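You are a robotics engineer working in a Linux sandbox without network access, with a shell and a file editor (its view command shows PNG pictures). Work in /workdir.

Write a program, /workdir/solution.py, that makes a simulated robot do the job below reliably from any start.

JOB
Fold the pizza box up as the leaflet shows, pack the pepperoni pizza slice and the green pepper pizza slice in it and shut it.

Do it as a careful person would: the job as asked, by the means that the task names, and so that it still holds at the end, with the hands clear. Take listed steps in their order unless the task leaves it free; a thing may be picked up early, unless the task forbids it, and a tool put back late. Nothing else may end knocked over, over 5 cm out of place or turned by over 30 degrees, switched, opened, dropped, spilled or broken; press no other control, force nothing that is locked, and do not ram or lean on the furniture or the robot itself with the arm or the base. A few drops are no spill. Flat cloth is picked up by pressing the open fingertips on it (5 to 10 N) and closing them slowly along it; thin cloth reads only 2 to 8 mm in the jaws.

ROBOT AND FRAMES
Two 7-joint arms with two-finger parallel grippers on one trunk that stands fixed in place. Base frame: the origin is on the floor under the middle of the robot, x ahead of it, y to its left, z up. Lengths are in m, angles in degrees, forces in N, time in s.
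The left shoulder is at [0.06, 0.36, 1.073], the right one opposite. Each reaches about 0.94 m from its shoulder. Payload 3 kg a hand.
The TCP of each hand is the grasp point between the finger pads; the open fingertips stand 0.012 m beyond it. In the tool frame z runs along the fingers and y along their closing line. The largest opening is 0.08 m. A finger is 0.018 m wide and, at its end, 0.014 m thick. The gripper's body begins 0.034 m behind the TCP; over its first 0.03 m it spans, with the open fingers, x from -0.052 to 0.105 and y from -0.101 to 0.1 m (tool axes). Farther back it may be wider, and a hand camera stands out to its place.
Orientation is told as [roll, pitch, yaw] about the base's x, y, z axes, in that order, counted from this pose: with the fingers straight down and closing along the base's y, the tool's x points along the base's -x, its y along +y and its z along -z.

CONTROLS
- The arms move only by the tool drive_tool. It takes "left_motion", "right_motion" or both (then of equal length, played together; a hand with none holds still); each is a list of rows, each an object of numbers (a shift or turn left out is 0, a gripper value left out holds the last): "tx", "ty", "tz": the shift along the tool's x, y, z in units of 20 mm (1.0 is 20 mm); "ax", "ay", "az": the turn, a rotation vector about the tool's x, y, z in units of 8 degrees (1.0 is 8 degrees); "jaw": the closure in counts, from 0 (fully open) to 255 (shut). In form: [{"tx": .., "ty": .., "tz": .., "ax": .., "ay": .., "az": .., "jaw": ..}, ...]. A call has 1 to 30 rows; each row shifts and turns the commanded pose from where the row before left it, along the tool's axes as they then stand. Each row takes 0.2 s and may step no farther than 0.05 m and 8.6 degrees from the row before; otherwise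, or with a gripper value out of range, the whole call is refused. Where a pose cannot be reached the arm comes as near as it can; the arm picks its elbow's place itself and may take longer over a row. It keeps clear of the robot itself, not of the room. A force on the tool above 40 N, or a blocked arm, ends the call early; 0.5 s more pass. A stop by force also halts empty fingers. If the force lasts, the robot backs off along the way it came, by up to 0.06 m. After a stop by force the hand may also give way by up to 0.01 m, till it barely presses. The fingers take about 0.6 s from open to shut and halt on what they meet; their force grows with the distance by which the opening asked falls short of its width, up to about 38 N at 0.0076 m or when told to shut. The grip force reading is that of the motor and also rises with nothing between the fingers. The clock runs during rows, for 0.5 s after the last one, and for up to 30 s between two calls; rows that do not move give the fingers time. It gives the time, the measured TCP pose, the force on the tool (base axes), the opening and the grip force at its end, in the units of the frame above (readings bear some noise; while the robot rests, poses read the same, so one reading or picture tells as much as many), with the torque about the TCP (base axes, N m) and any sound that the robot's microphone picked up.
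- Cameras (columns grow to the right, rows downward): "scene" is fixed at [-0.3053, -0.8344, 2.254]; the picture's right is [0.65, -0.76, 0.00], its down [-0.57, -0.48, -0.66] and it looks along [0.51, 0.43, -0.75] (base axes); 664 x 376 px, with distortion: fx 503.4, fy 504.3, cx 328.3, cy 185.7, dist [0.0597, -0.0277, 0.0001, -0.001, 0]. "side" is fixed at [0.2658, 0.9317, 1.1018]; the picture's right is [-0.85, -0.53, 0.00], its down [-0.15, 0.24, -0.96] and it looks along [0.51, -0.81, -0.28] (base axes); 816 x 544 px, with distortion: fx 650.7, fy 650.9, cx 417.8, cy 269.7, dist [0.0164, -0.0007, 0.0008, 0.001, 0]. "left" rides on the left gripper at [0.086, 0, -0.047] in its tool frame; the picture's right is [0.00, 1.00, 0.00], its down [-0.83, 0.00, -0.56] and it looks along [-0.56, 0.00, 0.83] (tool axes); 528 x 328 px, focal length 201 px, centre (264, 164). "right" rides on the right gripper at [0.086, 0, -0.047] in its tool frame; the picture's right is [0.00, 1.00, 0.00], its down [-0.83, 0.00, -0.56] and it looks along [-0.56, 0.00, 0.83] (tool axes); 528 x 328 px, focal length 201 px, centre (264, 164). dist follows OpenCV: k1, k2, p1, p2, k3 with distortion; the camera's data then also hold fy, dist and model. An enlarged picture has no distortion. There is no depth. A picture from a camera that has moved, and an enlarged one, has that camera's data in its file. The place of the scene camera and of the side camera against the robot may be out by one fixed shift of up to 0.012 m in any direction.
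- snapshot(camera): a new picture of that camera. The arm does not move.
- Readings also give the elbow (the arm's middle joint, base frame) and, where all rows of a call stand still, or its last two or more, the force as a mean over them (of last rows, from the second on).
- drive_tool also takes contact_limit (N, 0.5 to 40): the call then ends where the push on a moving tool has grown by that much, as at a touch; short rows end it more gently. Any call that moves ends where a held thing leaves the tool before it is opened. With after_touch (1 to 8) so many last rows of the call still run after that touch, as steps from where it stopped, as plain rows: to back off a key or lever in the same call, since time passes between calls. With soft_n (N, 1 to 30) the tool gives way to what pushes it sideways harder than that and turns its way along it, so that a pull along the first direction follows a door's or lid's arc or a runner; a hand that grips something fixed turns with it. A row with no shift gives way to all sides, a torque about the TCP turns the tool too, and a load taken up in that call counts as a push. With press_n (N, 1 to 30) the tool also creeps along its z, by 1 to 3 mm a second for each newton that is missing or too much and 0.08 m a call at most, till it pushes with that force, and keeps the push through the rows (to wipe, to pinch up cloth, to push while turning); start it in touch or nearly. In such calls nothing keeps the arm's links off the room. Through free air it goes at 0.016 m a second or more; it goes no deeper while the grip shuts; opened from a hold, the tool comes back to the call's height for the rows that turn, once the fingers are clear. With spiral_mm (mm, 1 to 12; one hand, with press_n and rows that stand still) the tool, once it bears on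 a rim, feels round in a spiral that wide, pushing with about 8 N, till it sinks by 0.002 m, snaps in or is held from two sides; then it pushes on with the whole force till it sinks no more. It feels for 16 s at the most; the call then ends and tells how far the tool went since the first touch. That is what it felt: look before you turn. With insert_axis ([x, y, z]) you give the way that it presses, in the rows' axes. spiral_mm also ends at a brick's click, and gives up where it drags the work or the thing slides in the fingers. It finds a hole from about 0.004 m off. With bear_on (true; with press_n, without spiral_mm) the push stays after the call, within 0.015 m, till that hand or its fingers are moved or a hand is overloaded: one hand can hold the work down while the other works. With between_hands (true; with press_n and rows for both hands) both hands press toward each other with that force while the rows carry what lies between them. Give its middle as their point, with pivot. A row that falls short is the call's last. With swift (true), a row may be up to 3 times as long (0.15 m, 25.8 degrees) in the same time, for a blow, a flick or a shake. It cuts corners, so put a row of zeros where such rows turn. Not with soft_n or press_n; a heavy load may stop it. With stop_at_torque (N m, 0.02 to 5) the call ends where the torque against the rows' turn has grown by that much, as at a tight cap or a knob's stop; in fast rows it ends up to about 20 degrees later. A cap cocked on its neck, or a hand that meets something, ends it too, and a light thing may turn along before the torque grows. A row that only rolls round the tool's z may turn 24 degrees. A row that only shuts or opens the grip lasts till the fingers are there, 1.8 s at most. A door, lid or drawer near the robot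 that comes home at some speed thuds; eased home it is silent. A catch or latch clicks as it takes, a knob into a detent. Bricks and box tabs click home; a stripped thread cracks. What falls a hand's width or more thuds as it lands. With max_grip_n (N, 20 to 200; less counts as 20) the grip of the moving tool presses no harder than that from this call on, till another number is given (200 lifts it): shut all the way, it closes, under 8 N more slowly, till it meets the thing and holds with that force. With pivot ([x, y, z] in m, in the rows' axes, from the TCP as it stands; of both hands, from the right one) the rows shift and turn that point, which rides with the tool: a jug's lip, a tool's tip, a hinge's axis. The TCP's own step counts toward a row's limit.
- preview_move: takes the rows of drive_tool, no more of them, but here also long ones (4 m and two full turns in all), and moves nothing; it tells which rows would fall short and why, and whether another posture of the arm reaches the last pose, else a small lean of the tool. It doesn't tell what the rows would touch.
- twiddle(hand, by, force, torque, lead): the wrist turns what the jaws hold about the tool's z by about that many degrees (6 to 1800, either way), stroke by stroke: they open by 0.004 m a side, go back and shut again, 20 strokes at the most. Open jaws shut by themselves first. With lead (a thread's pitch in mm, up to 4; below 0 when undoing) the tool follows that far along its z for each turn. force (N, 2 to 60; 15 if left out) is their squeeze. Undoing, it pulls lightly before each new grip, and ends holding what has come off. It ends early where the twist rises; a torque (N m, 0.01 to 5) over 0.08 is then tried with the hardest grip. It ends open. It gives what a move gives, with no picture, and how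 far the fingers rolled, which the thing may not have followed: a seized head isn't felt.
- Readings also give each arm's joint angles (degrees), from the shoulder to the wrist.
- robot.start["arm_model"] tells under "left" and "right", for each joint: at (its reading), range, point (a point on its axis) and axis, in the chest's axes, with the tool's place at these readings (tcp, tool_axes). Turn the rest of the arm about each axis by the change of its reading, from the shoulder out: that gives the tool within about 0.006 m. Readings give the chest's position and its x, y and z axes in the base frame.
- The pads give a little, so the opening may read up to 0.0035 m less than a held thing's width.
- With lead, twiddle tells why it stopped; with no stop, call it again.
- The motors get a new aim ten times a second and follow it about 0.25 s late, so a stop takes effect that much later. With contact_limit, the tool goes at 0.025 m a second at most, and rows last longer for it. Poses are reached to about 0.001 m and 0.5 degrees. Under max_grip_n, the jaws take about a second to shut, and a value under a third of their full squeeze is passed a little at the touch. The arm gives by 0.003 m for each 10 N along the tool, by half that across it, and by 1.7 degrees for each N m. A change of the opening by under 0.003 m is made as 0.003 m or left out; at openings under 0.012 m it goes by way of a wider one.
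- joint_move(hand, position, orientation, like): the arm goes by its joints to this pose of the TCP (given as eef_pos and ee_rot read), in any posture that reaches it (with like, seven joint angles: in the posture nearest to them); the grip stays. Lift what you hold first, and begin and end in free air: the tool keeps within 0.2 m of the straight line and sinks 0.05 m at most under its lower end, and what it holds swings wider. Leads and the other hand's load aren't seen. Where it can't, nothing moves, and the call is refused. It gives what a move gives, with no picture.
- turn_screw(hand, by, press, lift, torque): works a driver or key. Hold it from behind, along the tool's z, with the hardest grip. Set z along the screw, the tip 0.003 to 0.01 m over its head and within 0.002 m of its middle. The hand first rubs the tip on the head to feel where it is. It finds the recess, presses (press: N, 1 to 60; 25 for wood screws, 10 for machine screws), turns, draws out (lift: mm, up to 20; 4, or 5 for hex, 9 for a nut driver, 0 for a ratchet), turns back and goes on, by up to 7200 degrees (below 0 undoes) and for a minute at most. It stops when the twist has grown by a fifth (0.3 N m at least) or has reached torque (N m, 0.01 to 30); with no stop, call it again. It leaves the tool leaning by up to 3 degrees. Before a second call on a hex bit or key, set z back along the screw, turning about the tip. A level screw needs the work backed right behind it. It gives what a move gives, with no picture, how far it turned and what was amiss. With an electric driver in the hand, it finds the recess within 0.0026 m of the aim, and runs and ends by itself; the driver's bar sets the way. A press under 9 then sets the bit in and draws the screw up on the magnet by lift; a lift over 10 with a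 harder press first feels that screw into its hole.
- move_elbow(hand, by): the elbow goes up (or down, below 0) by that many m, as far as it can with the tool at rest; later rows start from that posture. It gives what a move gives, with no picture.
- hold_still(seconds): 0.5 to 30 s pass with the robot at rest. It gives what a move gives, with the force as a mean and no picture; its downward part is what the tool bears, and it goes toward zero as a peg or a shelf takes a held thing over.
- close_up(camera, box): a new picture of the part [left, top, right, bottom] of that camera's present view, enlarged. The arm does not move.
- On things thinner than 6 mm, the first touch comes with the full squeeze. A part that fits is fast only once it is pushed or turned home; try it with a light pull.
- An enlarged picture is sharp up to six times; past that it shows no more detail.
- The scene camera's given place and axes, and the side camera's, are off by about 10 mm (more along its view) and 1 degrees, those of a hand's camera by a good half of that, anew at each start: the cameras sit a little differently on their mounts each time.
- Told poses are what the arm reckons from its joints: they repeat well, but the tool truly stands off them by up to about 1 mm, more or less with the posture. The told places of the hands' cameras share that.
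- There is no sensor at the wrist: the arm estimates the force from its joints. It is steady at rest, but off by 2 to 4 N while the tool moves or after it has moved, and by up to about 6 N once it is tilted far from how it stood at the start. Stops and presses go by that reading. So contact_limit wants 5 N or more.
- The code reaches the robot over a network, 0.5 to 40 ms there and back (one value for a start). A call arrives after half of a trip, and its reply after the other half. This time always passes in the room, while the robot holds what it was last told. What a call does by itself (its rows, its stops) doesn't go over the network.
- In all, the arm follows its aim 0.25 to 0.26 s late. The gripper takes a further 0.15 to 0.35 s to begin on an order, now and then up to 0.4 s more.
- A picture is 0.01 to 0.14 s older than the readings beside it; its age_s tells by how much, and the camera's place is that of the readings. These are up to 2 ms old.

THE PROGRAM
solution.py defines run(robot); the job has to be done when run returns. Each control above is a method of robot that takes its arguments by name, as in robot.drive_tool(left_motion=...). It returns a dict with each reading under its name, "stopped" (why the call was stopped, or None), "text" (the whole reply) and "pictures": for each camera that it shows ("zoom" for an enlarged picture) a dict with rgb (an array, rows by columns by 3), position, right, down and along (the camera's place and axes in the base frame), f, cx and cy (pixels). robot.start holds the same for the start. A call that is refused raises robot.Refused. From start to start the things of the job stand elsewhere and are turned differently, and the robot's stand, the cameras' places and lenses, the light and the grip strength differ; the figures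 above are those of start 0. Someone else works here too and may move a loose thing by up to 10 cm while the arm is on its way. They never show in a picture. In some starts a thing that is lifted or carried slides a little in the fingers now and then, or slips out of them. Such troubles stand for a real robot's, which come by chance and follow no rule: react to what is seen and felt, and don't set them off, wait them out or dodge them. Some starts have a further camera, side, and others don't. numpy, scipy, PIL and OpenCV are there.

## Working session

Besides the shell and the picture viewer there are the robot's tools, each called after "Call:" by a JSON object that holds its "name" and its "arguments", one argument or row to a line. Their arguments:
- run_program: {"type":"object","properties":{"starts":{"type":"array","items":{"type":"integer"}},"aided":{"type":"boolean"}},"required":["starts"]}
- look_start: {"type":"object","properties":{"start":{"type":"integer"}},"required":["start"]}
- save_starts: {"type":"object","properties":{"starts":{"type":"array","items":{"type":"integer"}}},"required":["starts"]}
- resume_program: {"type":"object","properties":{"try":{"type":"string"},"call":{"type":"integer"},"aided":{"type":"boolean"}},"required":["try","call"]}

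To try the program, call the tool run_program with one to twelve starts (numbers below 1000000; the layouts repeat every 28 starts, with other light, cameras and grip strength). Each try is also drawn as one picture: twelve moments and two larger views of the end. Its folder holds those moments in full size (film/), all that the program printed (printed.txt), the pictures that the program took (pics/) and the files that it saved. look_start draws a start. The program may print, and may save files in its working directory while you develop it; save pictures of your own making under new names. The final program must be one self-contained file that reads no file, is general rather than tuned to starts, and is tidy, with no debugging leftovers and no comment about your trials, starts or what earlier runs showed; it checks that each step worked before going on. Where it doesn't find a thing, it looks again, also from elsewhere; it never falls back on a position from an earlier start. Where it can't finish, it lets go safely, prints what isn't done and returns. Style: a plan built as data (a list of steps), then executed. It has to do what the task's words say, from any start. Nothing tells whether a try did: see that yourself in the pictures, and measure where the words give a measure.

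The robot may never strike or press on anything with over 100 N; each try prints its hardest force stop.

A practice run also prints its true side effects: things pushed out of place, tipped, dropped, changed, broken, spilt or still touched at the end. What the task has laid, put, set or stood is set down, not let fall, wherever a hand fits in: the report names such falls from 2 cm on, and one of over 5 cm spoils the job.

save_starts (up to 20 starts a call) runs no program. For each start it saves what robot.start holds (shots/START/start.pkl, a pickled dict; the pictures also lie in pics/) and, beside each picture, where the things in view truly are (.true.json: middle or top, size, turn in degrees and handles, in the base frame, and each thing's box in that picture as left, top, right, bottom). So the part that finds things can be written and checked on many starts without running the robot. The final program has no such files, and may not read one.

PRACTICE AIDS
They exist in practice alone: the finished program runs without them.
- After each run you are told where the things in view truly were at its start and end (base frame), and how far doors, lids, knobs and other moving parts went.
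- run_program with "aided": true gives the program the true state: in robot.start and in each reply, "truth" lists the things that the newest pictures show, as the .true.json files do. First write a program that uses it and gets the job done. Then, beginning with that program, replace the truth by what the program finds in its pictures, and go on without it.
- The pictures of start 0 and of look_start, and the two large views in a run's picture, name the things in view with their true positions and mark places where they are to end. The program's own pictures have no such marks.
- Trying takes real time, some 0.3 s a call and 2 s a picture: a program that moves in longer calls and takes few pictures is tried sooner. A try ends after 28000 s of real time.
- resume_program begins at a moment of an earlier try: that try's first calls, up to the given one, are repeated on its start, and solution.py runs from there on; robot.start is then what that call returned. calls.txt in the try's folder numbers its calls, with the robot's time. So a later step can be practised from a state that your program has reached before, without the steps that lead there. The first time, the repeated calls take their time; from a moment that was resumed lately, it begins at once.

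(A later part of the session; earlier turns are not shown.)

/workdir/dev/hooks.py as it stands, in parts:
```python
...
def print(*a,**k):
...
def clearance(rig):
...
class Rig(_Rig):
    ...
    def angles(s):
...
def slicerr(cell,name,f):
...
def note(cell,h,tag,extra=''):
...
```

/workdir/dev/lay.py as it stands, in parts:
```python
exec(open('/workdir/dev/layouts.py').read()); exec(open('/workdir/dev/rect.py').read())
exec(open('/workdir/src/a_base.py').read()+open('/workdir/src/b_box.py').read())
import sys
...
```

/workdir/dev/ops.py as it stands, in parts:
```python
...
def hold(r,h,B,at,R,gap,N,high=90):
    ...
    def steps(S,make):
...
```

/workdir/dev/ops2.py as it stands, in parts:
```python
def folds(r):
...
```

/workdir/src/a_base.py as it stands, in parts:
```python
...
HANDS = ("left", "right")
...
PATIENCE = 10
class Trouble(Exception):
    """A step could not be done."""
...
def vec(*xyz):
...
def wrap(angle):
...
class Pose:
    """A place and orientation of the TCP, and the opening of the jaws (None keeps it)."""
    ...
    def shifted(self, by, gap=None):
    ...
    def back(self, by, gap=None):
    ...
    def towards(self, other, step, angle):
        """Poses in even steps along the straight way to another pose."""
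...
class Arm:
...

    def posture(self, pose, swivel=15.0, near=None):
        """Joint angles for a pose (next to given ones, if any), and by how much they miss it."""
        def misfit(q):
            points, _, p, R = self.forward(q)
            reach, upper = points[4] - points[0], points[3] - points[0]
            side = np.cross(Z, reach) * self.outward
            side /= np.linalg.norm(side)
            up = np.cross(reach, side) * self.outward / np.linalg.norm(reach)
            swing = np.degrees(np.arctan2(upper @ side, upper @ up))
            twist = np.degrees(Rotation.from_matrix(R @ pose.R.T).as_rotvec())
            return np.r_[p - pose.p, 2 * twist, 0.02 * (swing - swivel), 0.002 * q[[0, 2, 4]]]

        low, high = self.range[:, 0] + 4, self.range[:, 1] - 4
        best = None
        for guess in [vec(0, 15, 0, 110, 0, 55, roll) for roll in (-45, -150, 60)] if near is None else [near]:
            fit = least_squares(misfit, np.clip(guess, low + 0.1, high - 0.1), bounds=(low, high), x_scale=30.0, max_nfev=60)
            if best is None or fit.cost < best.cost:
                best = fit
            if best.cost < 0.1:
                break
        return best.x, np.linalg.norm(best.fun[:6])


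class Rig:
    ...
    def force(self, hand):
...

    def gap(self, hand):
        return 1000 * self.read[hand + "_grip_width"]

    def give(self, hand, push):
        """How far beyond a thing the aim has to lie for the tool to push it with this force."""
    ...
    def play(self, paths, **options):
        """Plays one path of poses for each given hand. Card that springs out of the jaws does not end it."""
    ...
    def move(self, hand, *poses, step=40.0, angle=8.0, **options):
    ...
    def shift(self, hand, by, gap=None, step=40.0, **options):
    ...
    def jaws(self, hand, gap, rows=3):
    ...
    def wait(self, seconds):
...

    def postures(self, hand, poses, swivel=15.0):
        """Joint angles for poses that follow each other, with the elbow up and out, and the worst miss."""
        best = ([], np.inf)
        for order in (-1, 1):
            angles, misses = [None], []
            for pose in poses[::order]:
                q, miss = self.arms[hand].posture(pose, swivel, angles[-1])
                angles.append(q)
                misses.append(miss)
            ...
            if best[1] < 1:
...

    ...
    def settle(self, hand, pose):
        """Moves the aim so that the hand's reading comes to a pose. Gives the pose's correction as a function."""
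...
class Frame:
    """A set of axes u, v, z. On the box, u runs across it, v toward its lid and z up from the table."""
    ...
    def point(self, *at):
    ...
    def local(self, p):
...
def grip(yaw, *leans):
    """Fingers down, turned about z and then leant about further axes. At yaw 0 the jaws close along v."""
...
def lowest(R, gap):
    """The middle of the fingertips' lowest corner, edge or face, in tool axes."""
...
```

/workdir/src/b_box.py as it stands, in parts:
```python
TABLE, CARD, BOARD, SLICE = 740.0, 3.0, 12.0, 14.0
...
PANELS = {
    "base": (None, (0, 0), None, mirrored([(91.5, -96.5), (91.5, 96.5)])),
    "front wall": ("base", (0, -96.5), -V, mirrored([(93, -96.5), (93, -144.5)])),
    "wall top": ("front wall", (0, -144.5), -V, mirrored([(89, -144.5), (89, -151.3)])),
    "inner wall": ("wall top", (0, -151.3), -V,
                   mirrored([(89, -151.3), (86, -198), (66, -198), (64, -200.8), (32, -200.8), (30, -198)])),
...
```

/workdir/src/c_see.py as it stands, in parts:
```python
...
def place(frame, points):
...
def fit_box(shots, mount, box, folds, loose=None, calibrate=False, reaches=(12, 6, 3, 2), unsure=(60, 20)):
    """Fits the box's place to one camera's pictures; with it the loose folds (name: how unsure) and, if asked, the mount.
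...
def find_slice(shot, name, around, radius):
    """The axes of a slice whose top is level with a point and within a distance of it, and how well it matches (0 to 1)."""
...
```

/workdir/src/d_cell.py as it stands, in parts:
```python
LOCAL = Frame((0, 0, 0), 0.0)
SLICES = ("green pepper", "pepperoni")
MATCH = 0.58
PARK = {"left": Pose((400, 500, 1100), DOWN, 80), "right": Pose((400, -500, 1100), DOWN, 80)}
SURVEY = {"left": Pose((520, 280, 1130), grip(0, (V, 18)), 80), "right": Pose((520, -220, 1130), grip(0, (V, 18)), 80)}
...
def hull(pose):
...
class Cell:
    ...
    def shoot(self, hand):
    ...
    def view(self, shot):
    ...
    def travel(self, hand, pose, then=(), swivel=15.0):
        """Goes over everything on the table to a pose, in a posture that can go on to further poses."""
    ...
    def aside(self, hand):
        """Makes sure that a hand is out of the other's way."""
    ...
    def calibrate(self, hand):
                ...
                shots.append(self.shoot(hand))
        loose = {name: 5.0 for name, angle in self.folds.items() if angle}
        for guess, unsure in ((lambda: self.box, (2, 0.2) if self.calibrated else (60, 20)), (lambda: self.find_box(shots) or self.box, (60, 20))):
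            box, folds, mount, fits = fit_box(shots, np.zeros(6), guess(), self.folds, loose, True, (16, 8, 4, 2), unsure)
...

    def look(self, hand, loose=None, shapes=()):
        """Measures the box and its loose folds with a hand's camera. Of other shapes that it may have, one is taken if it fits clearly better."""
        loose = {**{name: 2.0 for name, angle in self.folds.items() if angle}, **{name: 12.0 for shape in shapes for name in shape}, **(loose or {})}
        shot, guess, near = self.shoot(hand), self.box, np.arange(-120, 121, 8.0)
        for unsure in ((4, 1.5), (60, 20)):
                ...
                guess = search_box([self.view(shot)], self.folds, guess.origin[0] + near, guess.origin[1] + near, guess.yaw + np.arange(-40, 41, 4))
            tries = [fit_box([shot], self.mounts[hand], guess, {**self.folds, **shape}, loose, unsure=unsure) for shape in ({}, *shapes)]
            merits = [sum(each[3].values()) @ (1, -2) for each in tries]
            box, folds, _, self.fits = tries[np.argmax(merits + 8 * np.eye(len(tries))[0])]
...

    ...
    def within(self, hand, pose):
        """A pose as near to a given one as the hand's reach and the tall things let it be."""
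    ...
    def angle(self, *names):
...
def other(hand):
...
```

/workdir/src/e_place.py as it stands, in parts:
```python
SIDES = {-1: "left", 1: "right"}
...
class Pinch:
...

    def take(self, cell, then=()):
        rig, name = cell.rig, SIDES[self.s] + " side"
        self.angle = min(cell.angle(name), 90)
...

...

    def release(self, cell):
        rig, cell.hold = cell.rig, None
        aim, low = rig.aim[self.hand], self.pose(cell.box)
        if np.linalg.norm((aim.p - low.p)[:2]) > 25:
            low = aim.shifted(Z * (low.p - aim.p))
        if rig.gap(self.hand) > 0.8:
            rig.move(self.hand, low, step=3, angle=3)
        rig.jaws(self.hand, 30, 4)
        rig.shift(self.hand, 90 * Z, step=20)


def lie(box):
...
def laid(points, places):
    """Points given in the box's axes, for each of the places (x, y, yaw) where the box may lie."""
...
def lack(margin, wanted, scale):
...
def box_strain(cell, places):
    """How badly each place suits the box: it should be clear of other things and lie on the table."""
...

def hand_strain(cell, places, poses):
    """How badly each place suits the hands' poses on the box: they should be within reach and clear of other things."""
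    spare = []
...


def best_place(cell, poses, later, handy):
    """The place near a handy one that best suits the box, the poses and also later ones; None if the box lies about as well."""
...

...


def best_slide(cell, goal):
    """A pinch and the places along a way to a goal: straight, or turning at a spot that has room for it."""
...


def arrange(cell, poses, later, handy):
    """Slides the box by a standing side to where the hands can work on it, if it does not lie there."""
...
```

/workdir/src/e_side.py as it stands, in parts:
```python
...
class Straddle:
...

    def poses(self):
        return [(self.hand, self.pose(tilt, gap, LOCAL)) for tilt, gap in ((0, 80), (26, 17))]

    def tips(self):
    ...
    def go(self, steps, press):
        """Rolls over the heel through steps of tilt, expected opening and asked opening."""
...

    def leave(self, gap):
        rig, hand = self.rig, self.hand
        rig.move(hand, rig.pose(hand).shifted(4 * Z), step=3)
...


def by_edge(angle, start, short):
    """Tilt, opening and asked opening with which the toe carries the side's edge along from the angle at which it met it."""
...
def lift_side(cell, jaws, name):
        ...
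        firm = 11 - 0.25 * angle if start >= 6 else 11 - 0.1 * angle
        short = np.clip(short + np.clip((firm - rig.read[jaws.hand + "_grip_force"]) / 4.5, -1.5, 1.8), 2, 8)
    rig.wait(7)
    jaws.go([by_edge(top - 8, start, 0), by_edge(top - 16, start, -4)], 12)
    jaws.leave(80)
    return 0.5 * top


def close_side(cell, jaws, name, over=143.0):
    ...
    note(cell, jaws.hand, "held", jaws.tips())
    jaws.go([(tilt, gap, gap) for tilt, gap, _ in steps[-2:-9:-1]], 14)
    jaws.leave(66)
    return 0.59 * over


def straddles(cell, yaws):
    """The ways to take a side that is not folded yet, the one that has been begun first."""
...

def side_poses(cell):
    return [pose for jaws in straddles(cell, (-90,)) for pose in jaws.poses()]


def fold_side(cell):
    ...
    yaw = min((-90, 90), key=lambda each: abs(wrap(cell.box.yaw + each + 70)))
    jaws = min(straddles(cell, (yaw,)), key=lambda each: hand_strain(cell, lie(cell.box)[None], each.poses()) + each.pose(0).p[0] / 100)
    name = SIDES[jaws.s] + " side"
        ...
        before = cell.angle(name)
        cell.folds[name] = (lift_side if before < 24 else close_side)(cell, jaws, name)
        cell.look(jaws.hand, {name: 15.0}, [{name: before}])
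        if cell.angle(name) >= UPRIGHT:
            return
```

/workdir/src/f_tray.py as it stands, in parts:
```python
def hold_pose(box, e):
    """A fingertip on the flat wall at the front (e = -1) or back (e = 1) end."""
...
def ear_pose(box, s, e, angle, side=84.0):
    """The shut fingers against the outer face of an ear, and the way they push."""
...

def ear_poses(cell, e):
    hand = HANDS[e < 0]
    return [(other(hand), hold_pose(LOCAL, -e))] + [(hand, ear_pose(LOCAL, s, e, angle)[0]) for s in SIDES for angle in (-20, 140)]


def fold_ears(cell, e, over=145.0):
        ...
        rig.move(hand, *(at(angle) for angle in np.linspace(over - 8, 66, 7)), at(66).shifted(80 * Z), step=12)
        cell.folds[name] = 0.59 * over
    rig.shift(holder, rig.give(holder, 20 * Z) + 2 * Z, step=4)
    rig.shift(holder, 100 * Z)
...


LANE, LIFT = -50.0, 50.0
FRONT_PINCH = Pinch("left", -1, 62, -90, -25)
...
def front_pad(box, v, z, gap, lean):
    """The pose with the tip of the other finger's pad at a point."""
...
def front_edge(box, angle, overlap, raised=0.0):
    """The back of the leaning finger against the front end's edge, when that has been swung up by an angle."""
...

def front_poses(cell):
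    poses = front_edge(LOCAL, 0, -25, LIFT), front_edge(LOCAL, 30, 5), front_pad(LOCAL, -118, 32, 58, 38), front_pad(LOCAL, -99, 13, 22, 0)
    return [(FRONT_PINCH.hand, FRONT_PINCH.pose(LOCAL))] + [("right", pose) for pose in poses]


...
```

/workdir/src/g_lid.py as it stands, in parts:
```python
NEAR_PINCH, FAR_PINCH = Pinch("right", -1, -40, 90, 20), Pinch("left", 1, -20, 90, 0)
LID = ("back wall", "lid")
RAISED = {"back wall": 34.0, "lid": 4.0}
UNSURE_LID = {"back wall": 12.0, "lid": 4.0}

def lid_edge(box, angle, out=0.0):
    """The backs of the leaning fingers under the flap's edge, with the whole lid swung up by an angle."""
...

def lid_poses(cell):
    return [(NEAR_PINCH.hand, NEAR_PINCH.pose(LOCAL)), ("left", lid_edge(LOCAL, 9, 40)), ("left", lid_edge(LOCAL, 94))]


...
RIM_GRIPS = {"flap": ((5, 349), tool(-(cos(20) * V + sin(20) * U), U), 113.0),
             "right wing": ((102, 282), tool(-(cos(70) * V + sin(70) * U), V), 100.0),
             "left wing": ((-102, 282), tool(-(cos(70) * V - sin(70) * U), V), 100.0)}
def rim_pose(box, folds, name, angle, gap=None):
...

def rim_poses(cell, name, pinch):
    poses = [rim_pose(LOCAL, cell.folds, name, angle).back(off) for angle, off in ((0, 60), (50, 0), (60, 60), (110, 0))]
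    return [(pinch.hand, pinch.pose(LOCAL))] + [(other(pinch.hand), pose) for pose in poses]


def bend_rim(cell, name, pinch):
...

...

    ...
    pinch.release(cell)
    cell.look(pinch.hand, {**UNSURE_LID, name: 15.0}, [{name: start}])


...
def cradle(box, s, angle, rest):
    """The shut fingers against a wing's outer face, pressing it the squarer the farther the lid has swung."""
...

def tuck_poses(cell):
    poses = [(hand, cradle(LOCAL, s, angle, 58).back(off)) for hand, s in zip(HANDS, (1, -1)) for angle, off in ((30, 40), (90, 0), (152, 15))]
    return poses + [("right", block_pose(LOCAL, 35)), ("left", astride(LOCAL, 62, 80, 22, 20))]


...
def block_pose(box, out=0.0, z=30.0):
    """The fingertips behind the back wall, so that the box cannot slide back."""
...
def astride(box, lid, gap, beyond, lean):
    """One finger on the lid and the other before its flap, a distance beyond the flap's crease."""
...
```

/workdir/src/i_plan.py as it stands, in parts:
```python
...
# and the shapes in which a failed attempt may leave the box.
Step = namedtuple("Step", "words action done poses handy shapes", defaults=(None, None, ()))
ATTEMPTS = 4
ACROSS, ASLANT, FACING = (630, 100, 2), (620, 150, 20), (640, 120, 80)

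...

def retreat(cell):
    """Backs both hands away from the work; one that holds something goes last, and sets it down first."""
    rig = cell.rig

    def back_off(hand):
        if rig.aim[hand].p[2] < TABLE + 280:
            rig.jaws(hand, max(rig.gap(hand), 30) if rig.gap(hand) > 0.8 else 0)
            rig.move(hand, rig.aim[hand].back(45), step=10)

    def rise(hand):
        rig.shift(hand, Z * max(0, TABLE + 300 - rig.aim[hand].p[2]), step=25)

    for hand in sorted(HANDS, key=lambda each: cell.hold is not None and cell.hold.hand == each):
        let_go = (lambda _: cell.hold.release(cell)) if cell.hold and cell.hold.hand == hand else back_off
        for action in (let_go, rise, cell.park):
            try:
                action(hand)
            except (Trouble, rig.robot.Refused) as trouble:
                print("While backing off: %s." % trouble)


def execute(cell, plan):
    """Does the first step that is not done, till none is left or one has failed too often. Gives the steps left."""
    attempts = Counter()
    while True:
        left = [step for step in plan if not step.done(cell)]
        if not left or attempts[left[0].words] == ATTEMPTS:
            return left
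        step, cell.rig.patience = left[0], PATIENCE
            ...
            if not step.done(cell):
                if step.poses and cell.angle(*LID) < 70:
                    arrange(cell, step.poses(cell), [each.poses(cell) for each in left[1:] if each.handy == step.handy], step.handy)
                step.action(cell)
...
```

```bash
cd /workdir; rm -rf /tmp/src_bak2; cp -r src /tmp/src_bak2; python3 - <<'P'
import re
def sub(f,a,b,n=1):
    s=open(f).read(); assert s.count(a)>=1,(f,a); assert n==0 or s.count(a)==n,(f,a,s.count(a)); open(f,'w').write(s.replace(a,b))
# --- base: margins in IK, pose transform
f='src/a_base.py'
sub(f,'def posture(self, pose, swivel=15.0, near=None):','def posture(self, pose, swivel=15.0, near=None, margin=4.0):')
sub(f,'low, high = self.range[:, 0] + 4, self.range[:, 1] - 4','low, high = self.range[:, 0] + margin, self.range[:, 1] - margin')
sub(f,'def postures(self, hand, poses, swivel=15.0):','def postures(self, hand, poses, swivel=15.0, margin=4.0):')
sub(f,'self.arms[hand].posture(pose, swivel, angles[-1])','self.arms[hand].posture(pose, swivel, angles[-1], margin)')
sub(f,'''    def gap(self, hand):
''','''    def squeeze(self, hand):
        return self.read[hand + "_grip_force"]

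    def gap(self, hand):
''')
# --- look
f='src/d_cell.py'
sub(f,'''        loose = {**{name: 2.0 for name, angle in self.folds.items() if angle}, **{name: 12.0 for shape in shapes for name in shape}, **(loose or {})}
''','''        loose = {**self.slack(), **(loose or {})}
''')
sub(f,'''            tries = [fit_box([shot], self.mounts[hand], guess, {**self.folds, **shape}, loose, unsure=unsure) for shape in ({}, *shapes)]
''','''            tries = [fit_box([shot], self.mounts[hand], guess, {**self.folds, **shape}, {**loose, **dict.fromkeys(shape, 12.0)}, unsure=unsure)
                     for shape in ({}, *shapes)]
''')
sub(f,'''        loose = {name: 5.0 for name, angle in self.folds.items() if angle}
''','''        loose = {**self.slack(), **{name: 2.0 for name, angle in self.folds.items() if angle > 10}}
''')
sub(f,'''    def look(self, hand, loose=None, shapes=()):
''','''    def slack(self):
        """The folds that shift a little by themselves: a raised lid, and open ears on a standing side."""
        ears = [name for name in PANELS if name.endswith("ear") and self.angle(PANELS[name][0]) > 60 and self.angle(name) < 10]
        return dict.fromkeys(ears + [name for name in LID if self.angle(*LID) > 10], 2.0)

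    def look(self, hand, loose=None, shapes=()):
''')
sub(f,'''MATCH = 0.58
''','''LID = ("back wall", "lid")
MATCH = 0.58
''')
sub('src/g_lid.py','''LID = ("back wall", "lid")
''','')
# --- place
f='src/e_place.py'
sub(f,'''    def release(self, cell):
        rig, cell.hold = cell.rig, None
        aim, low = rig.aim[self.hand], self.pose(cell.box)
        if np.linalg.norm((aim.p - low.p)[:2]) > 25:
            low = aim.shifted(Z * (low.p - aim.p))
        if rig.gap(self.hand) > 0.8:
            rig.move(self.hand, low, step=3, angle=3)
        rig.jaws(self.hand, 30, 4)
        rig.shift(self.hand, 90 * Z, step=20)
''','''    def set_down(self, cell):
        rig, cell.hold = cell.rig, None
        aim, low = rig.aim[self.hand], self.pose(cell.box)
        if np.linalg.norm((aim.p - low.p)[:2]) > 25:
            low = aim.shifted(Z * (low.p - aim.p))
        if rig.gap(self.hand) > 0.8:
            rig.move(self.hand, low, step=3, angle=3)

    def release(self, cell):
        self.set_down(cell)
        cell.rig.jaws(self.hand, 30, 4)
        cell.rig.shift(self.hand, 90 * Z, step=20)
''')
s=open(f).read(); a=s.index('def hand_strain'); b=s.index('def best_slide')
s=s[:a]+'''def hand_strain(cell, places, strokes):
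    """How badly each place suits the hands' strokes on the box: they should be within reach and clear of other things."""
    spare, corners = [], []
    for hand, poses in strokes:
        for pose in poses:
            ends = laid([pose.p, pose.p + pose.R[:, 2]], places)
            spare.append(cell.rig.arms[hand].spare(ends[:, 0], ends[:, 1] - ends[:, 0]))
            corners.append(hull(pose))
    return lack(np.min(spare, axis=0), 35, 8) + lack(cell.room.clearance(laid(np.vstack(corners), places)).min(axis=1), 25, 7)


def feasible(cell, place, strokes, margin):
    """Whether the arms can make the strokes on the box at a place, with their joints a margin short of their stops."""
    box = Frame((*place[:2], TABLE), place[2])
    return all(cell.rig.postures(hand, [box.pose(pose.p, pose.R, (0, 0, 0)) for pose in poses], margin=margin)[1] < 1 for hand, poses in strokes)


def best_place(cell, strokes, later, handy):
    """The place near a handy one that best suits the box, the strokes and also later ones; None if the box lies about as well."""
    def cost(places):
        off = (places - handy) / (100, 100, 12)
        return box_strain(cell, places) + hand_strain(cell, places, strokes) + (off ** 2).sum(axis=1)

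    here = lie(cell.box)
    here[2] = handy[2] + wrap(here[2] - handy[2])
    best = vec(*handy)
    for step in (vec(30, 30, 7), vec(10, 10, 2.5)):
        places = best + step * (np.indices((13, 13, 9)).reshape(3, -1).T - (6, 6, 4))
        places = places[np.argsort(cost(places) + sum(np.minimum(hand_strain(cell, places, each), 4) for each in later))]
        best = next((place for place in places[:40] if feasible(cell, place, strokes, 6)), best)
    return None if np.diff(cost(np.array([best, here])))[0] < 3.5 and feasible(cell, here, strokes, 4.5) else best


'''+s[b:]
s=s.replace('[(pinch.hand, pinch.pose(LOCAL))]','[pinch.stroke()]')
s=s.replace('''    def take(self, cell, then=()):
        rig, name = cell.rig, SIDES''','''    def stroke(self):
        return self.hand, [self.pose(LOCAL)]

    def take(self, cell, then=()):
        rig, name = cell.rig, SIDES''')
s=s.replace('def arrange(cell, poses, later, handy):','def arrange(cell, strokes, later, handy):').replace('best_place(cell, poses, later, handy)','best_place(cell, strokes, later, handy)')
open(f,'w').write(s)
# --- sides
f='src/e_side.py'
sub(f,'''    def poses(self):
        return [(self.hand, self.pose(tilt, gap, LOCAL)) for tilt, gap in ((0, 80), (26, 17))]
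''','''    def stroke(self):
        return self.hand, [self.pose(0, 80, LOCAL), self.pose(26, 17, LOCAL)]
''')
sub(f,'''    def leave(self, gap):
''','''    def ease(self, press):
        """Takes most of the weight off the heel, which bears down harder while the jaws open."""
        lift = self.rig.give(self.hand, Z * np.clip(self.rig.force(self.hand)[2] - press, 0, 16))
        self.offset = self.offset + lift
        self.rig.shift(self.hand, lift, step=2)

    def leave(self, gap):
''')
sub(f,'''    rig.wait(7)
    jaws.go([by_edge(top - 8, start, 0), by_edge(top - 16, start, -4)], 12)
''','''    rig.wait(7)
    jaws.ease(10)
    jaws.go([by_edge(top - 8, start, 0), by_edge(top - 16, start, -4)], 10)
''')
sub(f,'''    jaws.go([(tilt, gap, gap) for tilt, gap, _ in steps[-2:-9:-1]], 14)
''','''    jaws.ease(10)
    jaws.go([(tilt, gap, gap) for tilt, gap, _ in steps[-2:-9:-1]], 10)
''')
sub(f,'rig.read[jaws.hand + "_grip_force"]','rig.squeeze(jaws.hand)')
sub(f,'    return 0.5 * top\n','    return 0.5 * top, 10.0\n')
sub(f,'    return 0.59 * over\n','    return 0.585 * over, 1.0\n')
sub(f,'''def side_poses(cell):
    return [pose for jaws in straddles(cell, (-90,)) for pose in jaws.poses()]
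''','''def side_strokes(cell):
    return [jaws.stroke() for jaws in straddles(cell, (-90,))]
''')
sub(f,'each.poses())','[each.stroke()])')
sub(f,'''        cell.folds[name] = (lift_side if before < 24 else close_side)(cell, jaws, name)
        cell.look(jaws.hand, {name: 15.0}, [{name: before}])
''','''        cell.folds[name], unsure = (lift_side if before < 24 else close_side)(cell, jaws, name)
        cell.look(jaws.hand, {name: unsure}, [{name: before}, {name: (before + 3 * cell.angle(name)) / 4}])
''')
f='src/f_tray.py'
sub(f,'''def ear_poses(cell, e):
    hand = HANDS[e < 0]
    return [(other(hand), hold_pose(LOCAL, -e))] + [(hand, ear_pose(LOCAL, s, e, angle)[0]) for s in SIDES for angle in (-20, 140)]
''','''def ear_strokes(cell, e):
    hand = HANDS[e < 0]
    return [(other(hand), [hold_pose(LOCAL, -e)])] + [(hand, [ear_pose(LOCAL, s, e, angle)[0] for angle in (-20, 140)]) for s in SIDES]
''')
sub(f,'''        cell.folds[name] = 0.59 * over
''','''        cell.folds.update({name: 0.59 * over, SIDES[s] + " side": min(cell.angle(SIDES[s] + " side"), 80.5)})
''')
sub(f,'''def front_poses(cell):
    poses = front_edge(LOCAL, 0, -25, LIFT), front_edge(LOCAL, 30, 5), front_pad(LOCAL, -118, 32, 58, 38), front_pad(LOCAL, -99, 13, 22, 0)
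    return [(FRONT_PINCH.hand, FRONT_PINCH.pose(LOCAL))] + [("right", pose) for pose in poses]
''','''def front_strokes(cell):
    poses = [front_edge(LOCAL, 0, -25, LIFT), front_edge(LOCAL, 30, 5), front_pad(LOCAL, -118, 32, 58, 38), front_pad(LOCAL, -99, 13, 22, 0)]
    return [FRONT_PINCH.stroke(), ("right", poses)]
''')
f='src/g_lid.py'
sub(f,'''def lid_poses(cell):
    return [(NEAR_PINCH.hand, NEAR_PINCH.pose(LOCAL)), ("left", lid_edge(LOCAL, 9, 40)), ("left", lid_edge(LOCAL, 94))]
''','''def lid_strokes(cell):
    return [NEAR_PINCH.stroke(), ("left", [lid_edge(LOCAL, 9, 40), lid_edge(LOCAL, 94)])]
''')
sub(f,'''def rim_poses(cell, name, pinch):
    poses = [rim_pose(LOCAL, cell.folds, name, angle).back(off) for angle, off in ((0, 60), (50, 0), (60, 60), (110, 0))]
    return [(pinch.hand, pinch.pose(LOCAL))] + [(other(pinch.hand), pose) for pose in poses]
''','''def rim_strokes(cell, name, pinch):
    over = RIM_GRIPS[name][2]
    poses = [rim_pose(LOCAL, cell.folds, name, share * over).back(off) for share, off in ((0, 60), (0.58, 60), (0.58, 0), (1, 0))]
    return [pinch.stroke(), (other(pinch.hand), poses)]
''')
sub(f,'''def tuck_poses(cell):
    poses = [(hand, cradle(LOCAL, s, angle, 58).back(off)) for hand, s in zip(HANDS, (1, -1)) for angle, off in ((30, 40), (90, 0), (152, 15))]
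    return poses + [("right", block_pose(LOCAL, 35)), ("left", astride(LOCAL, 62, 80, 22, 20))]
''','''def tuck_strokes(cell):
    strokes = [(hand, [cradle(LOCAL, s, angle, 58).back(off) for angle, off in ((30, 40), (90, 0), (152, 15))]) for hand, s in zip(HANDS, (1, -1))]
    return strokes + [("right", [block_pose(LOCAL, 35)]), ("left", [astride(LOCAL, 62, 80, 22, 20), astride(LOCAL, 88, 60, 0, 0)])]
''')
sub(f,'cell.look(pinch.hand, {**UNSURE_LID, name: 15.0}, [{name: start}])','cell.look(pinch.hand, UNSURE_LID, [{name: start}])')
f='src/i_plan.py'
s=open(f).read()
for k in('ear','rim','side','front','lid','pack','tuck'): s=s.replace(k+'_poses',k+'_strokes')
s=s.replace('done poses handy','done strokes handy').replace("the hands' poses on the box","the hands' strokes on the box").replace('step.poses','step.strokes').replace('each.poses','each.strokes').replace('(640, 120, 80)','(640, 100, 85)')
a=s.index('def retreat'); b=s.index('def execute')
s=s[:a]+'''def retreat(cell):
    """Backs both hands away from the work; one that holds something goes last, and sets it down first."""
    rig = cell.rig

    def set_down(hand):
        if cell.hold and cell.hold.hand == hand:
            cell.hold.set_down(cell)

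    def let_go(hand):
        if rig.aim[hand].p[2] < TABLE + 280:
            now, gap = rig.pose(hand), rig.gap(hand)
            rig.move(hand, now.back(2), step=3)
            rig.play({hand: [now.back(2 + k, min(gap + 25, 80) if gap > 0.8 else 0) for k in range(1, 6)]})
            rig.move(hand, now.back(50), step=10)

    def rise(hand):
        rig.shift(hand, Z * max(0, TABLE + 300 - rig.aim[hand].p[2]), step=25)

    for hand in sorted(HANDS, key=lambda each: cell.hold is not None and cell.hold.hand == each):
        for action in (set_down, let_go, rise, cell.park):
            try:
                rig.patience = PATIENCE
                action(hand)
            except (Trouble, rig.robot.Refused) as trouble:
                print("While backing off: %s." % trouble)


'''+s[b:]
open(f,'w').write(s)
P
cat > src/h_pack.py <<'E'


PLACES = (47.0, -31.0)
OVER_WALL, SUNK = 63.0, 3.0


class Clasp:
    """The right hand's light hold on a slice, by its long sides. A slice is soft and sinks slowly in such a hold, so it is carried briskly."""

    hand = "right"

    def __init__(self, yaw, along=0.0, lean=0.0, tilt=0.0):
        self.yaw, self.along, self.lean, self.tilt = yaw, along, lean, tilt
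        self.name, self.rest = None, None

    def pose(self, where, up=0.0, gap=None):
        """The jaws across a slice, their lowest corner a little above what it lies on."""
        R = grip(self.yaw, (U, self.lean), (V, self.tilt))
        drop = (R @ (vec(0, 0, 12) - lowest(R, 66)))[2]
        return where.pose((0, self.along, drop + up + 2 - SLICE), R, gap=gap)

    def spare(self, cell, where):
        pose = self.pose(where)
        return cell.rig.arms[self.hand].spare(pose.p, pose.R[:, 2])

    def felt(self, cell):
        return cell.rig.squeeze(self.hand) > 0.45

    def take(self, cell, name, then):
        """Comes down over a slice and closes in small steps, till the jaws just bear on it."""
        rig, seen = cell.rig, cell.slices[name]
        cell.travel(self.hand, self.pose(seen, 70, 70), [self.pose(seen), self.pose(then)])
        where, score = spot_slice(cell, name, seen.origin, 20)
        if score < MATCH or np.linalg.norm((where.origin - seen.origin)[:2]) > 12 or abs(wrap(where.yaw - seen.yaw)) > 10:
            raise Trouble("the %s slice has been moved" % name)
        rig.move(self.hand, self.pose(where, 25), step=20)
        rig.move(self.hand, self.pose(where, 4), step=6)
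        rig.move(self.hand, rig.settle(self.hand, self.pose(where, 3))(self.pose(where)), step=2)
        cell.hold, self.name, self.rest = self, name, where
        for gap in (62, 58, 54.7, 51.3, 48):
            if gap > 50 or not self.felt(cell):
                rig.jaws(self.hand, gap, 4)
        note(cell, self.hand, "clasp")
        return where

    def draw(self, cell, goal):
        """Draws the slice along what it lies on."""
        cell.rig.move(self.hand, self.pose(self.rest, 2), self.pose(goal, 2), step=10)
        self.rest = goal

    def carry(self, cell, goal):
        """Takes the slice up, over the box's walls and down to a little above a goal, in one move."""
        aim = cell.rig.aim[self.hand]
        off, up, over = aim.shifted(8 * Z), *(self.pose(each, TABLE + OVER_WALL + SLICE - each.origin[2]) for each in (self.rest, goal))
        path = aim.towards(off, 4, 8) + off.towards(up, 18, 8) + up.towards(over, 35, 8) + [over] + over.towards(self.pose(goal, 18), 16, 8)
        cell.rig.play({self.hand: path})
        self.rest = goal
        note(cell, self.hand, "carried")

    def set_down(self, cell):
        """Lowers the slice to where it may rest. Empty jaws stay above it, as it may have slipped out and lie there."""
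        rig, low, cell.hold = cell.rig, self.pose(self.rest, SUNK), None
        cell.slices[self.name] = self.rest
        height = rig.aim[self.hand].p[2] - low.p[2]
        if height > 20:
            rig.move(self.hand, low.shifted(height * Z), low.shifted(15 * Z), step=25)
        if height > 0 and self.felt(cell):
            rig.move(self.hand, low, step=5)

    def release(self, cell):
        self.set_down(cell)
        note(cell, self.hand, "down")
        cell.rig.jaws(self.hand, 60, 4)
        cell.rig.shift(self.hand, 65 * Z, step=20)


def spot_slice(cell, name, around, radius):
    """A slice near a point in a new picture, and how well it matches. It lies on the board, on the table or in the box."""
    shot = cell.view(cell.shoot(Clasp.hand))
    found, score = max((find_slice(shot, name, vec(*around[:2], TABLE + level + SLICE), radius) for level in (BOARD, 0)), key=lambda each: each[1])
    if np.abs(cell.box.local(found.origin)[:2]).max() < 90:
        found, score = find_slice(shot, name, vec(*found.origin[:2], TABLE + CARD + SLICE), 12)
    print("SLICE", name, found.origin, found.yaw, "%.2f" % score, slicerr(cell, name, found))
    return found, score


def sight_slice(cell, name):
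    """Looks at a slice from nearby. If it is not there, looks round there, along the way to the box and in the box, from several sides."""
    hand, last = Clasp.hand, cell.slices[name].origin

    def look(spot, height, radius, swing=0):
        yaw = np.degrees(np.arctan2(*(spot - cell.rig.arms[hand].points[1])[1::-1]))
        cell.travel(hand, cell.within(hand, Pose((*spot[:2], TABLE + height), grip(yaw + swing), 80)))
        found, score = spot_slice(cell, name, spot, radius)
        return found if score > MATCH else None

    searches = [(last, 260, 200), ((last + cell.box.origin) / 2, 290, 400, 35), (cell.box.origin, 240, 200), (last, 300, 450, -35)]
    found = look(last, 155, 60)
    while found is None and searches:
        rough = look(*searches.pop(0))
        found = rough and look(rough.origin, 155, 40)
    if found is None:
        raise Trouble("the %s slice is not to be seen" % name)
    cell.slices[name] = found
    return found


def fetch_slice(cell, name):
    """Takes a far slice by its near end with a leaning hand, and draws it along the board to where the hand can stand over it."""
    where, shoulder = cell.slices[name], cell.rig.arms[Clasp.hand].points[1]
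    near = np.sign(where.local(shoulder)[1])
    clasps = [Clasp(90 * near, along * near, -lean * near, tilt) for along in (25, 45) for lean in range(10, 36, 5) for tilt in (-6, 0, 6)]
    clasp = min(clasps, key=lambda each: lack(each.spare(cell, where), 25, 5) + abs(each.lean) / 20 + abs(each.tilt) / 3 + abs(each.along) / 50)
    vacated = next(iter(cell.packed.values()), where).origin
    toward = (shoulder - where.origin) * (1, 1, 0)
    for share in np.linspace(0, 1, 11):
        goal = Frame(where.origin + share * (vacated - where.origin) * (1, 1, 0) + 22 * toward / np.linalg.norm(toward), where.yaw)
        if Clasp(90).spare(cell, goal) > 30:
            break
    print("FETCH", clasp.__dict__, clasp.spare(cell, where), goal.origin, Clasp(90).spare(cell, goal))
    clasp.take(cell, name, goal)
    clasp.draw(cell, goal)
    clasp.release(cell)


def slice_place(box, v, yaw=90):
    """Where a slice is to lie in the box, turned so that a clasp's jaws close along the box."""
    return Frame(box.point(0, v, CARD + SLICE + 0.7), box.yaw - yaw)


def pack_strokes(cell):
    return [(Clasp.hand, [Clasp(90).pose(slice_place(LOCAL, v))]) for v in PLACES[len(cell.packed):]]


def pack_slice(cell):
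    """Lays the nearer of the slices that are left into the box, and sees that it lies there."""
    hand, v = Clasp.hand, PLACES[len(cell.packed)]
    name = max((each for each in SLICES if each not in cell.packed), key=lambda each: Clasp(90).spare(cell, cell.slices[each]))
    cell.aside(other(hand))
    for _ in range(3):
        where = sight_slice(cell, name)
        if Clasp(90).spare(cell, where) > 5:
            break
        fetch_slice(cell, name)
    clasp = Clasp(min((-90, 90), key=lambda yaw: abs(wrap(where.yaw + yaw - 40))))
    goal = slice_place(cell.box, v, clasp.yaw)
    where = clasp.take(cell, name, goal)
    clasp.carry(cell, goal)
    clasp.release(cell)
    cell.rig.move(hand, clasp.pose(slice_place(cell.box, 10, clasp.yaw), 135, 80), step=20)
    cell.look(hand)
    found, score = spot_slice(cell, name, cell.box.origin, 70)
    cell.slices[name] = found if score > MATCH else where
    off = np.abs([*cell.box.local(found.origin)[:2] - (0, v), wrap(2 * (found.yaw - goal.yaw)) / 2])
    print("PLACED", off)
    if score < MATCH or (off > (24, 18, 14)).any():
        raise Trouble("the %s slice does not lie in its place in the box" % name)
    cell.packed[name] = where
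    if len(cell.packed) == len(SLICES):
        cell.room.low = BOARD
E
grep -n "upright_clasp\|_poses\|\.poses" src/*.py; cat > dev/v1.py <<'E'
VERBOSE=1
E
dev/mk.sh dev/v1.py runs/070_start1/state369.b64
```

```text
(no output)
```

Call:
{"name": "resume_program", "arguments": {
  "try": "070_start1",
  "call": 369,
  "aided": true
}}

```text
start 1: the program ran to its end; ended at 1220 s after 156 calls; force stops 0; side effects: none; picture: runs/075_start1/film.png
truly, at the start (base frame, m): pizza box middle [0.642, 0.087, 0.741], turned -3.0 degrees; pepperoni pizza slice middle [0.618, -0.292, 0.761], turned -115.0 degrees; pizza box inside top [0.642, 0.088, 0.743], turned -3.0 degrees; green pepper pizza slice middle [0.759, -0.367, 0.761], turned -120.0 degrees; pizza box left back ear middle [0.532, 0.212, 0.741], turned to 0.0 degrees (shut 90.0, open 0.0); pizza box back wall middle [0.648, 0.207, 0.741], turned to -0.0 degrees (shut 90.0, open 0.0); pizza box left side middle [0.526, 0.092, 0.741], turned to 0.0 degrees (shut 90.0, open 0.0); pizza box left lid wing middle [0.548, 0.331, 0.741], turned to 0.0 degrees (shut 90.0, open 0.0); pizza box lid middle [0.653, 0.323, 0.741], turned to 0.0 degrees (shut 90.0, open 0.0); pizza box right back ear middle [0.763, 0.201, 0.741], turned to 0.0 degrees (shut 90.0, open 0.0); pizza box right side middle [0.757, 0.081, 0.741], turned to 0.0 degrees (shut 90.0, open 0.0); pizza box left front ear middle [0.521, -0.03, 0.741], turned to -0.0 degrees (shut 90.0, open 0.0); serving board middle [0.688, -0.329, 0.746], turned -118.0 degrees; pizza box front wall middle [0.636, -0.034, 0.741], turned to -0.0 degrees (shut 90.0, open 0.0); pizza box wall top middle [0.635, -0.061, 0.741], turned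 to -0.0 degrees (shut 90.0, open 0.0); pizza box right lid wing middle [0.759, 0.321, 0.741], turned to 0.0 degrees (shut 90.0, open 0.0)
truly, at the end (base frame, m): pizza box middle [0.669, 0.105, 0.741], turned 81.0 degrees; pepperoni pizza slice middle [0.621, 0.111, 0.752], turned -9.0 degrees; pizza box inside top [0.667, 0.105, 0.743], turned 81.0 degrees; green pepper pizza slice middle [0.702, 0.101, 0.752], turned -9.0 degrees; pizza box right lid wing middle [0.483, 0.232, 0.833], turned to 57.4 degrees (shut 90.0, open 0.0); pizza box lid flap middle [0.398, 0.147, 0.898], turned to 65.5 degrees (shut 90.0, open 0.0)
truly, parts that move: pizza box left back ear turns from 90 (shut) to 0 (open) degrees: 0 at the start, -13 to 139.9 on the way, 82.6 at the end; pizza box back wall turns from 90 (shut) to 0 (open) degrees: -0 at the start, -2.5 to 66.5 on the way, 20.4 at the end; pizza box left side turns from 90 (shut) to 0 (open) degrees: 0 at the start, 0 to 140.8 on the way, 88.9 at the end; pizza box left lid wing turns from 90 (shut) to 0 (open) degrees: 0 at the start, 0 to 99.1 on the way, 57.5 at the end; pizza box lid turns from 90 (shut) to 0 (open) degrees: 0 at the start, -1.7 to 61.1 on the way, 20.9 at the end; pizza box right back ear turns from 90 (shut) to 0 (open) degrees: 0 at the start, -11.4 to 142.8 on the way, 84.2 at the end; pizza box right side turns from 90 (shut) to 0 (open) degrees: 0 at the start, 0 to 140 on the way, 89.5 at the end; pizza box left front ear turns from 90 (shut) to 0 (open) degrees: -0 at the start, -13.1 to 148 on the way, 89.6 at the end
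```

```bash
cd /workdir; d=$(ls -d runs/* | tail -1); echo $d; cut -c1-190 $d/log.txt
```

```text
runs/075_start1
STATE 369 pack one slice
SLICE pepperoni [ 618.  -292.1  766. ] -115.50000000000001 0.80 err [ 0.1  0.   5.  -0.5]
SLICE pepperoni [ 617.5 -290.8  766. ] -114.00000000000001 0.74 err [-0.9 -1.   5.   1. ]
  387 clasp r [-398.4  -57.1   14.5] e [ 0.1 -0.3  0.3] F [1. 1. 0.] w 51.9 2 
  388 carried r [ 0.3 47.  23.8] e [ 0.2 -0.   0.1] F [ 2.  2. -2.] w 51.9 1 
  389 down r [-0.1 47.3  8.5] e [-0.2  0.3 -0.2] F [ 2.  2. -0.] w 51.9 1 
LOOK 393 r [632. 113.  81.] moved 4.5 err [ 2.  -3.3  0.3] [120  11] bwall=28 flap=66 Lwing=58 lid=6 Rwing=59 | bwall=28 Lwing=58 lid=13
SLICE pepperoni [580.9 120.6 757. ] -9.000000000000034 0.81 err [-2.5  2.2  5.   1. ]
PLACED [0.7 4.2 0.6]
STATE 394 pack the other slice
SLICE green pepper [ 758.7 -366.   766. ] -120.00000000000001 0.73 err [-0.7 -0.8  5.  -0. ]
SLICE green pepper [ 759.1 -367.3  766. ] -120.00000000000001 0.71 err [ 0.3  0.2  5.  -0. ]
  410 clasp r [-453.5 -204.    14.6] e [-0.4 -0.2  1. ] F [ 1. -0.  1.] w 52.3 3 
  411 carried r [  0.4 -31.6  23.8] e [ 0.4 -0.6  0.1] F [ 1. -0.  0.] w 52.3 4 
  412 down r [  0.4 -30.8   9.1] e [0.3 0.2 0.4] F [ 2.  1. -1.] w 52.6 3 
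LOOK 416 r [634. 112.  81.] moved 2.7 err [ 0.8 -4.3  0.4] [118  10] bwall=26 flap=66 Lwing=58 lid=6 Rwing=59 | bwall=28 lid=13 Rwing=57
SLICE green pepper [661.9 108.6 757. ] -9.000000000000034 0.81 err [-2.6  2.2  5.   1. ]
PLACED [1.6 2.8 0.4]
STATE 417 swing the lid over with its wings inside
LOOK 421 l [635. 109.  80.] moved 3.6 err [-1.5 -6.2  0.1] [180  18] bwall=30 flap=66 Lwing=58 lid=4 Rwing=59 | bwall=28 lid=13 flap=66 Rwing=57
  427 80 l [105.2 124.8 171.3] e [-0.3  0.7 -0.1] F [-1.  2. -1.] w 0.0 16 
  427 80 r [-106.3  124.7  170.8] e [-0.6  0.4 -0.5] F [ 3. -1. -0.] w 0.0 16 
  428 112 l [ 92.3  36.8 159.4] e [ 1.9  0.  -0.1] F [ 2.  2. -0.] w 0.0 17 
  428 112 r [-93.   36.4 159.8] e [-2.6 -0.5  0.2] F [ 0. -3.  4.] w 0.0 17 
  429 130 l [ 92.7   4.4 136.3] e [2.3 0.1 1. ] F [-0.  1.  3.] w 0.0 17 
  429 130 r [-92.4   4.8 136.2] e [-2.   0.5  0.9] F [-0.  0.  5.] w 0.0 17 
  430 140 l [ 92.2  -8.7 119.2] e [1.7 0.4 1.3] F [-1.  1.  2.] w 0.0 16 
  430 140 r [-92.1  -8.5 118.2] e [-1.7  0.6  0.2] F [ 1. -2.  2.] w 0.0 16 
  431 146 l [ 89.9 -15.2 106.5] e [-0.5  0.5 -0. ] F [-3.  0.  1.] w 0.0 16 
  431 146 r [-91.3 -14.8 106. ] e [-0.9  0.9 -0.5] F [ 3. -1.  1.] w 0.0 17 
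  432 152.0 l [ 90.9 -20.4  94.2] e [ 0.5  0.5 -0.3] F [-4.  2. -0.] w 0.0 16 
  432 152.0 r [-91.5 -20.6  94.6] e [-1.   0.4  0.1] F [ 4. -3.  0.] w 0.0 16 
MERIT [-177 -161 -297]
MERIT [-218 -269 -274]
LOST 440 left [ 46 132] bwall=20 Lwing=58 lid=21 flap=66 Rwing=57
Could not swing the lid over with its wings inside: the box is not where it was.
STATE 443 shut the lid with its flap inside
LOST 445 left [ 47 109] bwall=20 Lwing=58 lid=21 flap=66 Rwing=57
Could not shut the lid with its flap inside: the box is not where it was.
STATE 451 shut the lid with its flap inside
MERIT [-296 -129 -138 -140 -159 -321 -175  -45 -170]
MERIT [-289 -149 -172 -220 -238 -291 -348 -203 -142]
LOST 453 left [ 80 111] bwall=20 Lwing=58 lid=21 flap=66 Rwing=57
MERIT [-263 -129 -135 -139 -161 -327 -177  -48 -173]
MERIT [-212 -254 -257 -252 -268 -281 -381 -202 -314]
LOST 459 left [ 38 120] bwall=20 Lwing=58 lid=21 flap=66 Rwing=57
MERIT [-330 -129 -143 -146 -180 -316 -171  -41 -176]
MERIT [-262 -234 -236 -262 -267 -306 -336 -199 -147]
LOST 465 left [ 81 114] bwall=20 Lwing=58 lid=21 flap=66 Rwing=57
MERIT [-349 -126 -144 -145 -178 -318 -148  -42 -174]
MERIT [-240 -248 -229 -262 -271 -298 -342 -189 -137]
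LOST 472 left [ 79 108] bwall=20 Lwing=58 lid=21 flap=66 Rwing=57
Could not shut the lid with its flap inside: the box is not where it was.
STATE 475 shut the lid with its flap inside
MERIT [-334 -124 -135 -147 -176 -327 -161  -40 -175]
MERIT [-236 -229 -222 -235 -222 -284 -334 -202 -178]
LOST 477 left [ 84 131] bwall=20 Lwing=58 lid=21 flap=66 Rwing=57
MERIT [-335 -131 -141 -151 -179 -312 -189  -51 -162]
MERIT [-265 -240 -218 -247 -268 -289 -341 -207 -143]
LOST 483 left [ 79 111] bwall=20 Lwing=58 lid=21 flap=66 Rwing=57
MERIT [-328 -129 -137 -148 -184 -326 -167  -36 -171]
MERIT [-252 -141 -198 -227 -234 -267 -346 -167 -130]
LOST 489 left [ 86 108] bwall=20 Lwing=58 lid=21 flap=66 Rwing=57
MERIT [-327 -131 -138 -145 -171 -322 -172  -59 -173]
MERIT [-221 -264 -266 -233 -245 -269 -334 -202 -238]
LOST 496 left [ 38 120] bwall=20 Lwing=58 lid=21 flap=66 Rwing=57
Could not shut the lid with its flap inside: the box is not where it was.
STATE 499 shut the lid with its flap inside
MERIT [-331 -121 -141 -146 -167 -317 -141  -28 -171]
MERIT [-278 -251 -188 -193 -240 -268 -345 -199 -141]
LOST 501 left [ 79 110] bwall=20 Lwing=58 lid=21 flap=66 Rwing=57
MERIT [-328 -123 -134 -135 -159 -313 -138  -47 -171]
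MERIT [-235 -250 -226 -202 -242 -295 -325 -194 -147]
LOST 507 left [ 83 115] bwall=20 Lwing=58 lid=21 flap=66 Rwing=57
MERIT [-327 -125 -141 -146 -170 -317 -155  -46 -172]
MERIT [-263 -150 -173 -223 -231 -266 -327 -198 -151]
LOST 513 left [ 66 108] bwall=20 Lwing=58 lid=21 flap=66 Rwing=57
MERIT [-336 -127 -136 -149 -167 -321 -160  -19 -170]
MERIT [-276 -138 -210 -233 -238 -294 -327 -173 -133]
LOST 520 left [ 79 106] bwall=20 Lwing=58 lid=21 flap=66 Rwing=57
Could not shut the lid with its flap inside: the box is not where it was.
Not done: shut the lid with its flap inside.
TIMES 338 172 {'drive_tool': 55, 'ndrive_tool': 64, 'joint_move': 92, 'njoint_move': 50, 'snapshot': 18, 'nsnapshot': 41, 'hold_still': 1, 'nhold_still': 1}
```

```bash
cd /workdir; ls runs/075_start1/film; sed -n '50,75p' runs/075_start1/calls.txt | cut -c1-120; cat dev/shots.py
```

```text
00_0s.png
01_56s.png
02_98s.png
03_143s.png
04_205s.png
05_291s.png
06_366s.png
07_514s.png
08_711s.png
09_878s.png
10_1030s.png
11_1220s.png
50 101.8 s drive_tool
51 102.9 s drive_tool
52 104.0 s drive_tool
53 105.1 s drive_tool
54 106.3 s drive_tool
55 107.4 s drive_tool
56 108.5 s drive_tool
57 109.6 s drive_tool
58 110.8 s drive_tool
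59 111.9 s drive_tool
60 113.0 s drive_tool
61 120.5 s hold_still
62 122.2 s drive_tool
63 123.8 s drive_tool
64 125.5 s drive_tool
65 125.5 s snapshot
66 127.5 s drive_tool
67 129.7 s drive_tool
68 130.8 s drive_tool
69 131.7 s drive_tool
70 134.0 s drive_tool
71 134.8 s drive_tool
72 136.5 s drive_tool
73 138.2 s drive_tool
74 139.9 s drive_tool
75 141.7 s drive_tool
import sys,pickle,cv2,numpy as np
ims=[]
for a in sys.argv[1:]:
    r,n=a.split(':'); d=pickle.load(open('/workdir/runs/%s/shot%03d.pkl'%(r,int(n)),'rb')); im=d['pic']['rgb'].copy(); cv2.putText(im,a,(3,12),0,0.45,(255,255,0),1); ims.append(im)
cv2.imwrite('/workdir/dev/a.png',np.vstack([np.hstack((ims+[0*ims[0]])[i:i+2]) for i in range(0,len(ims),2)])[...,::-1])
```

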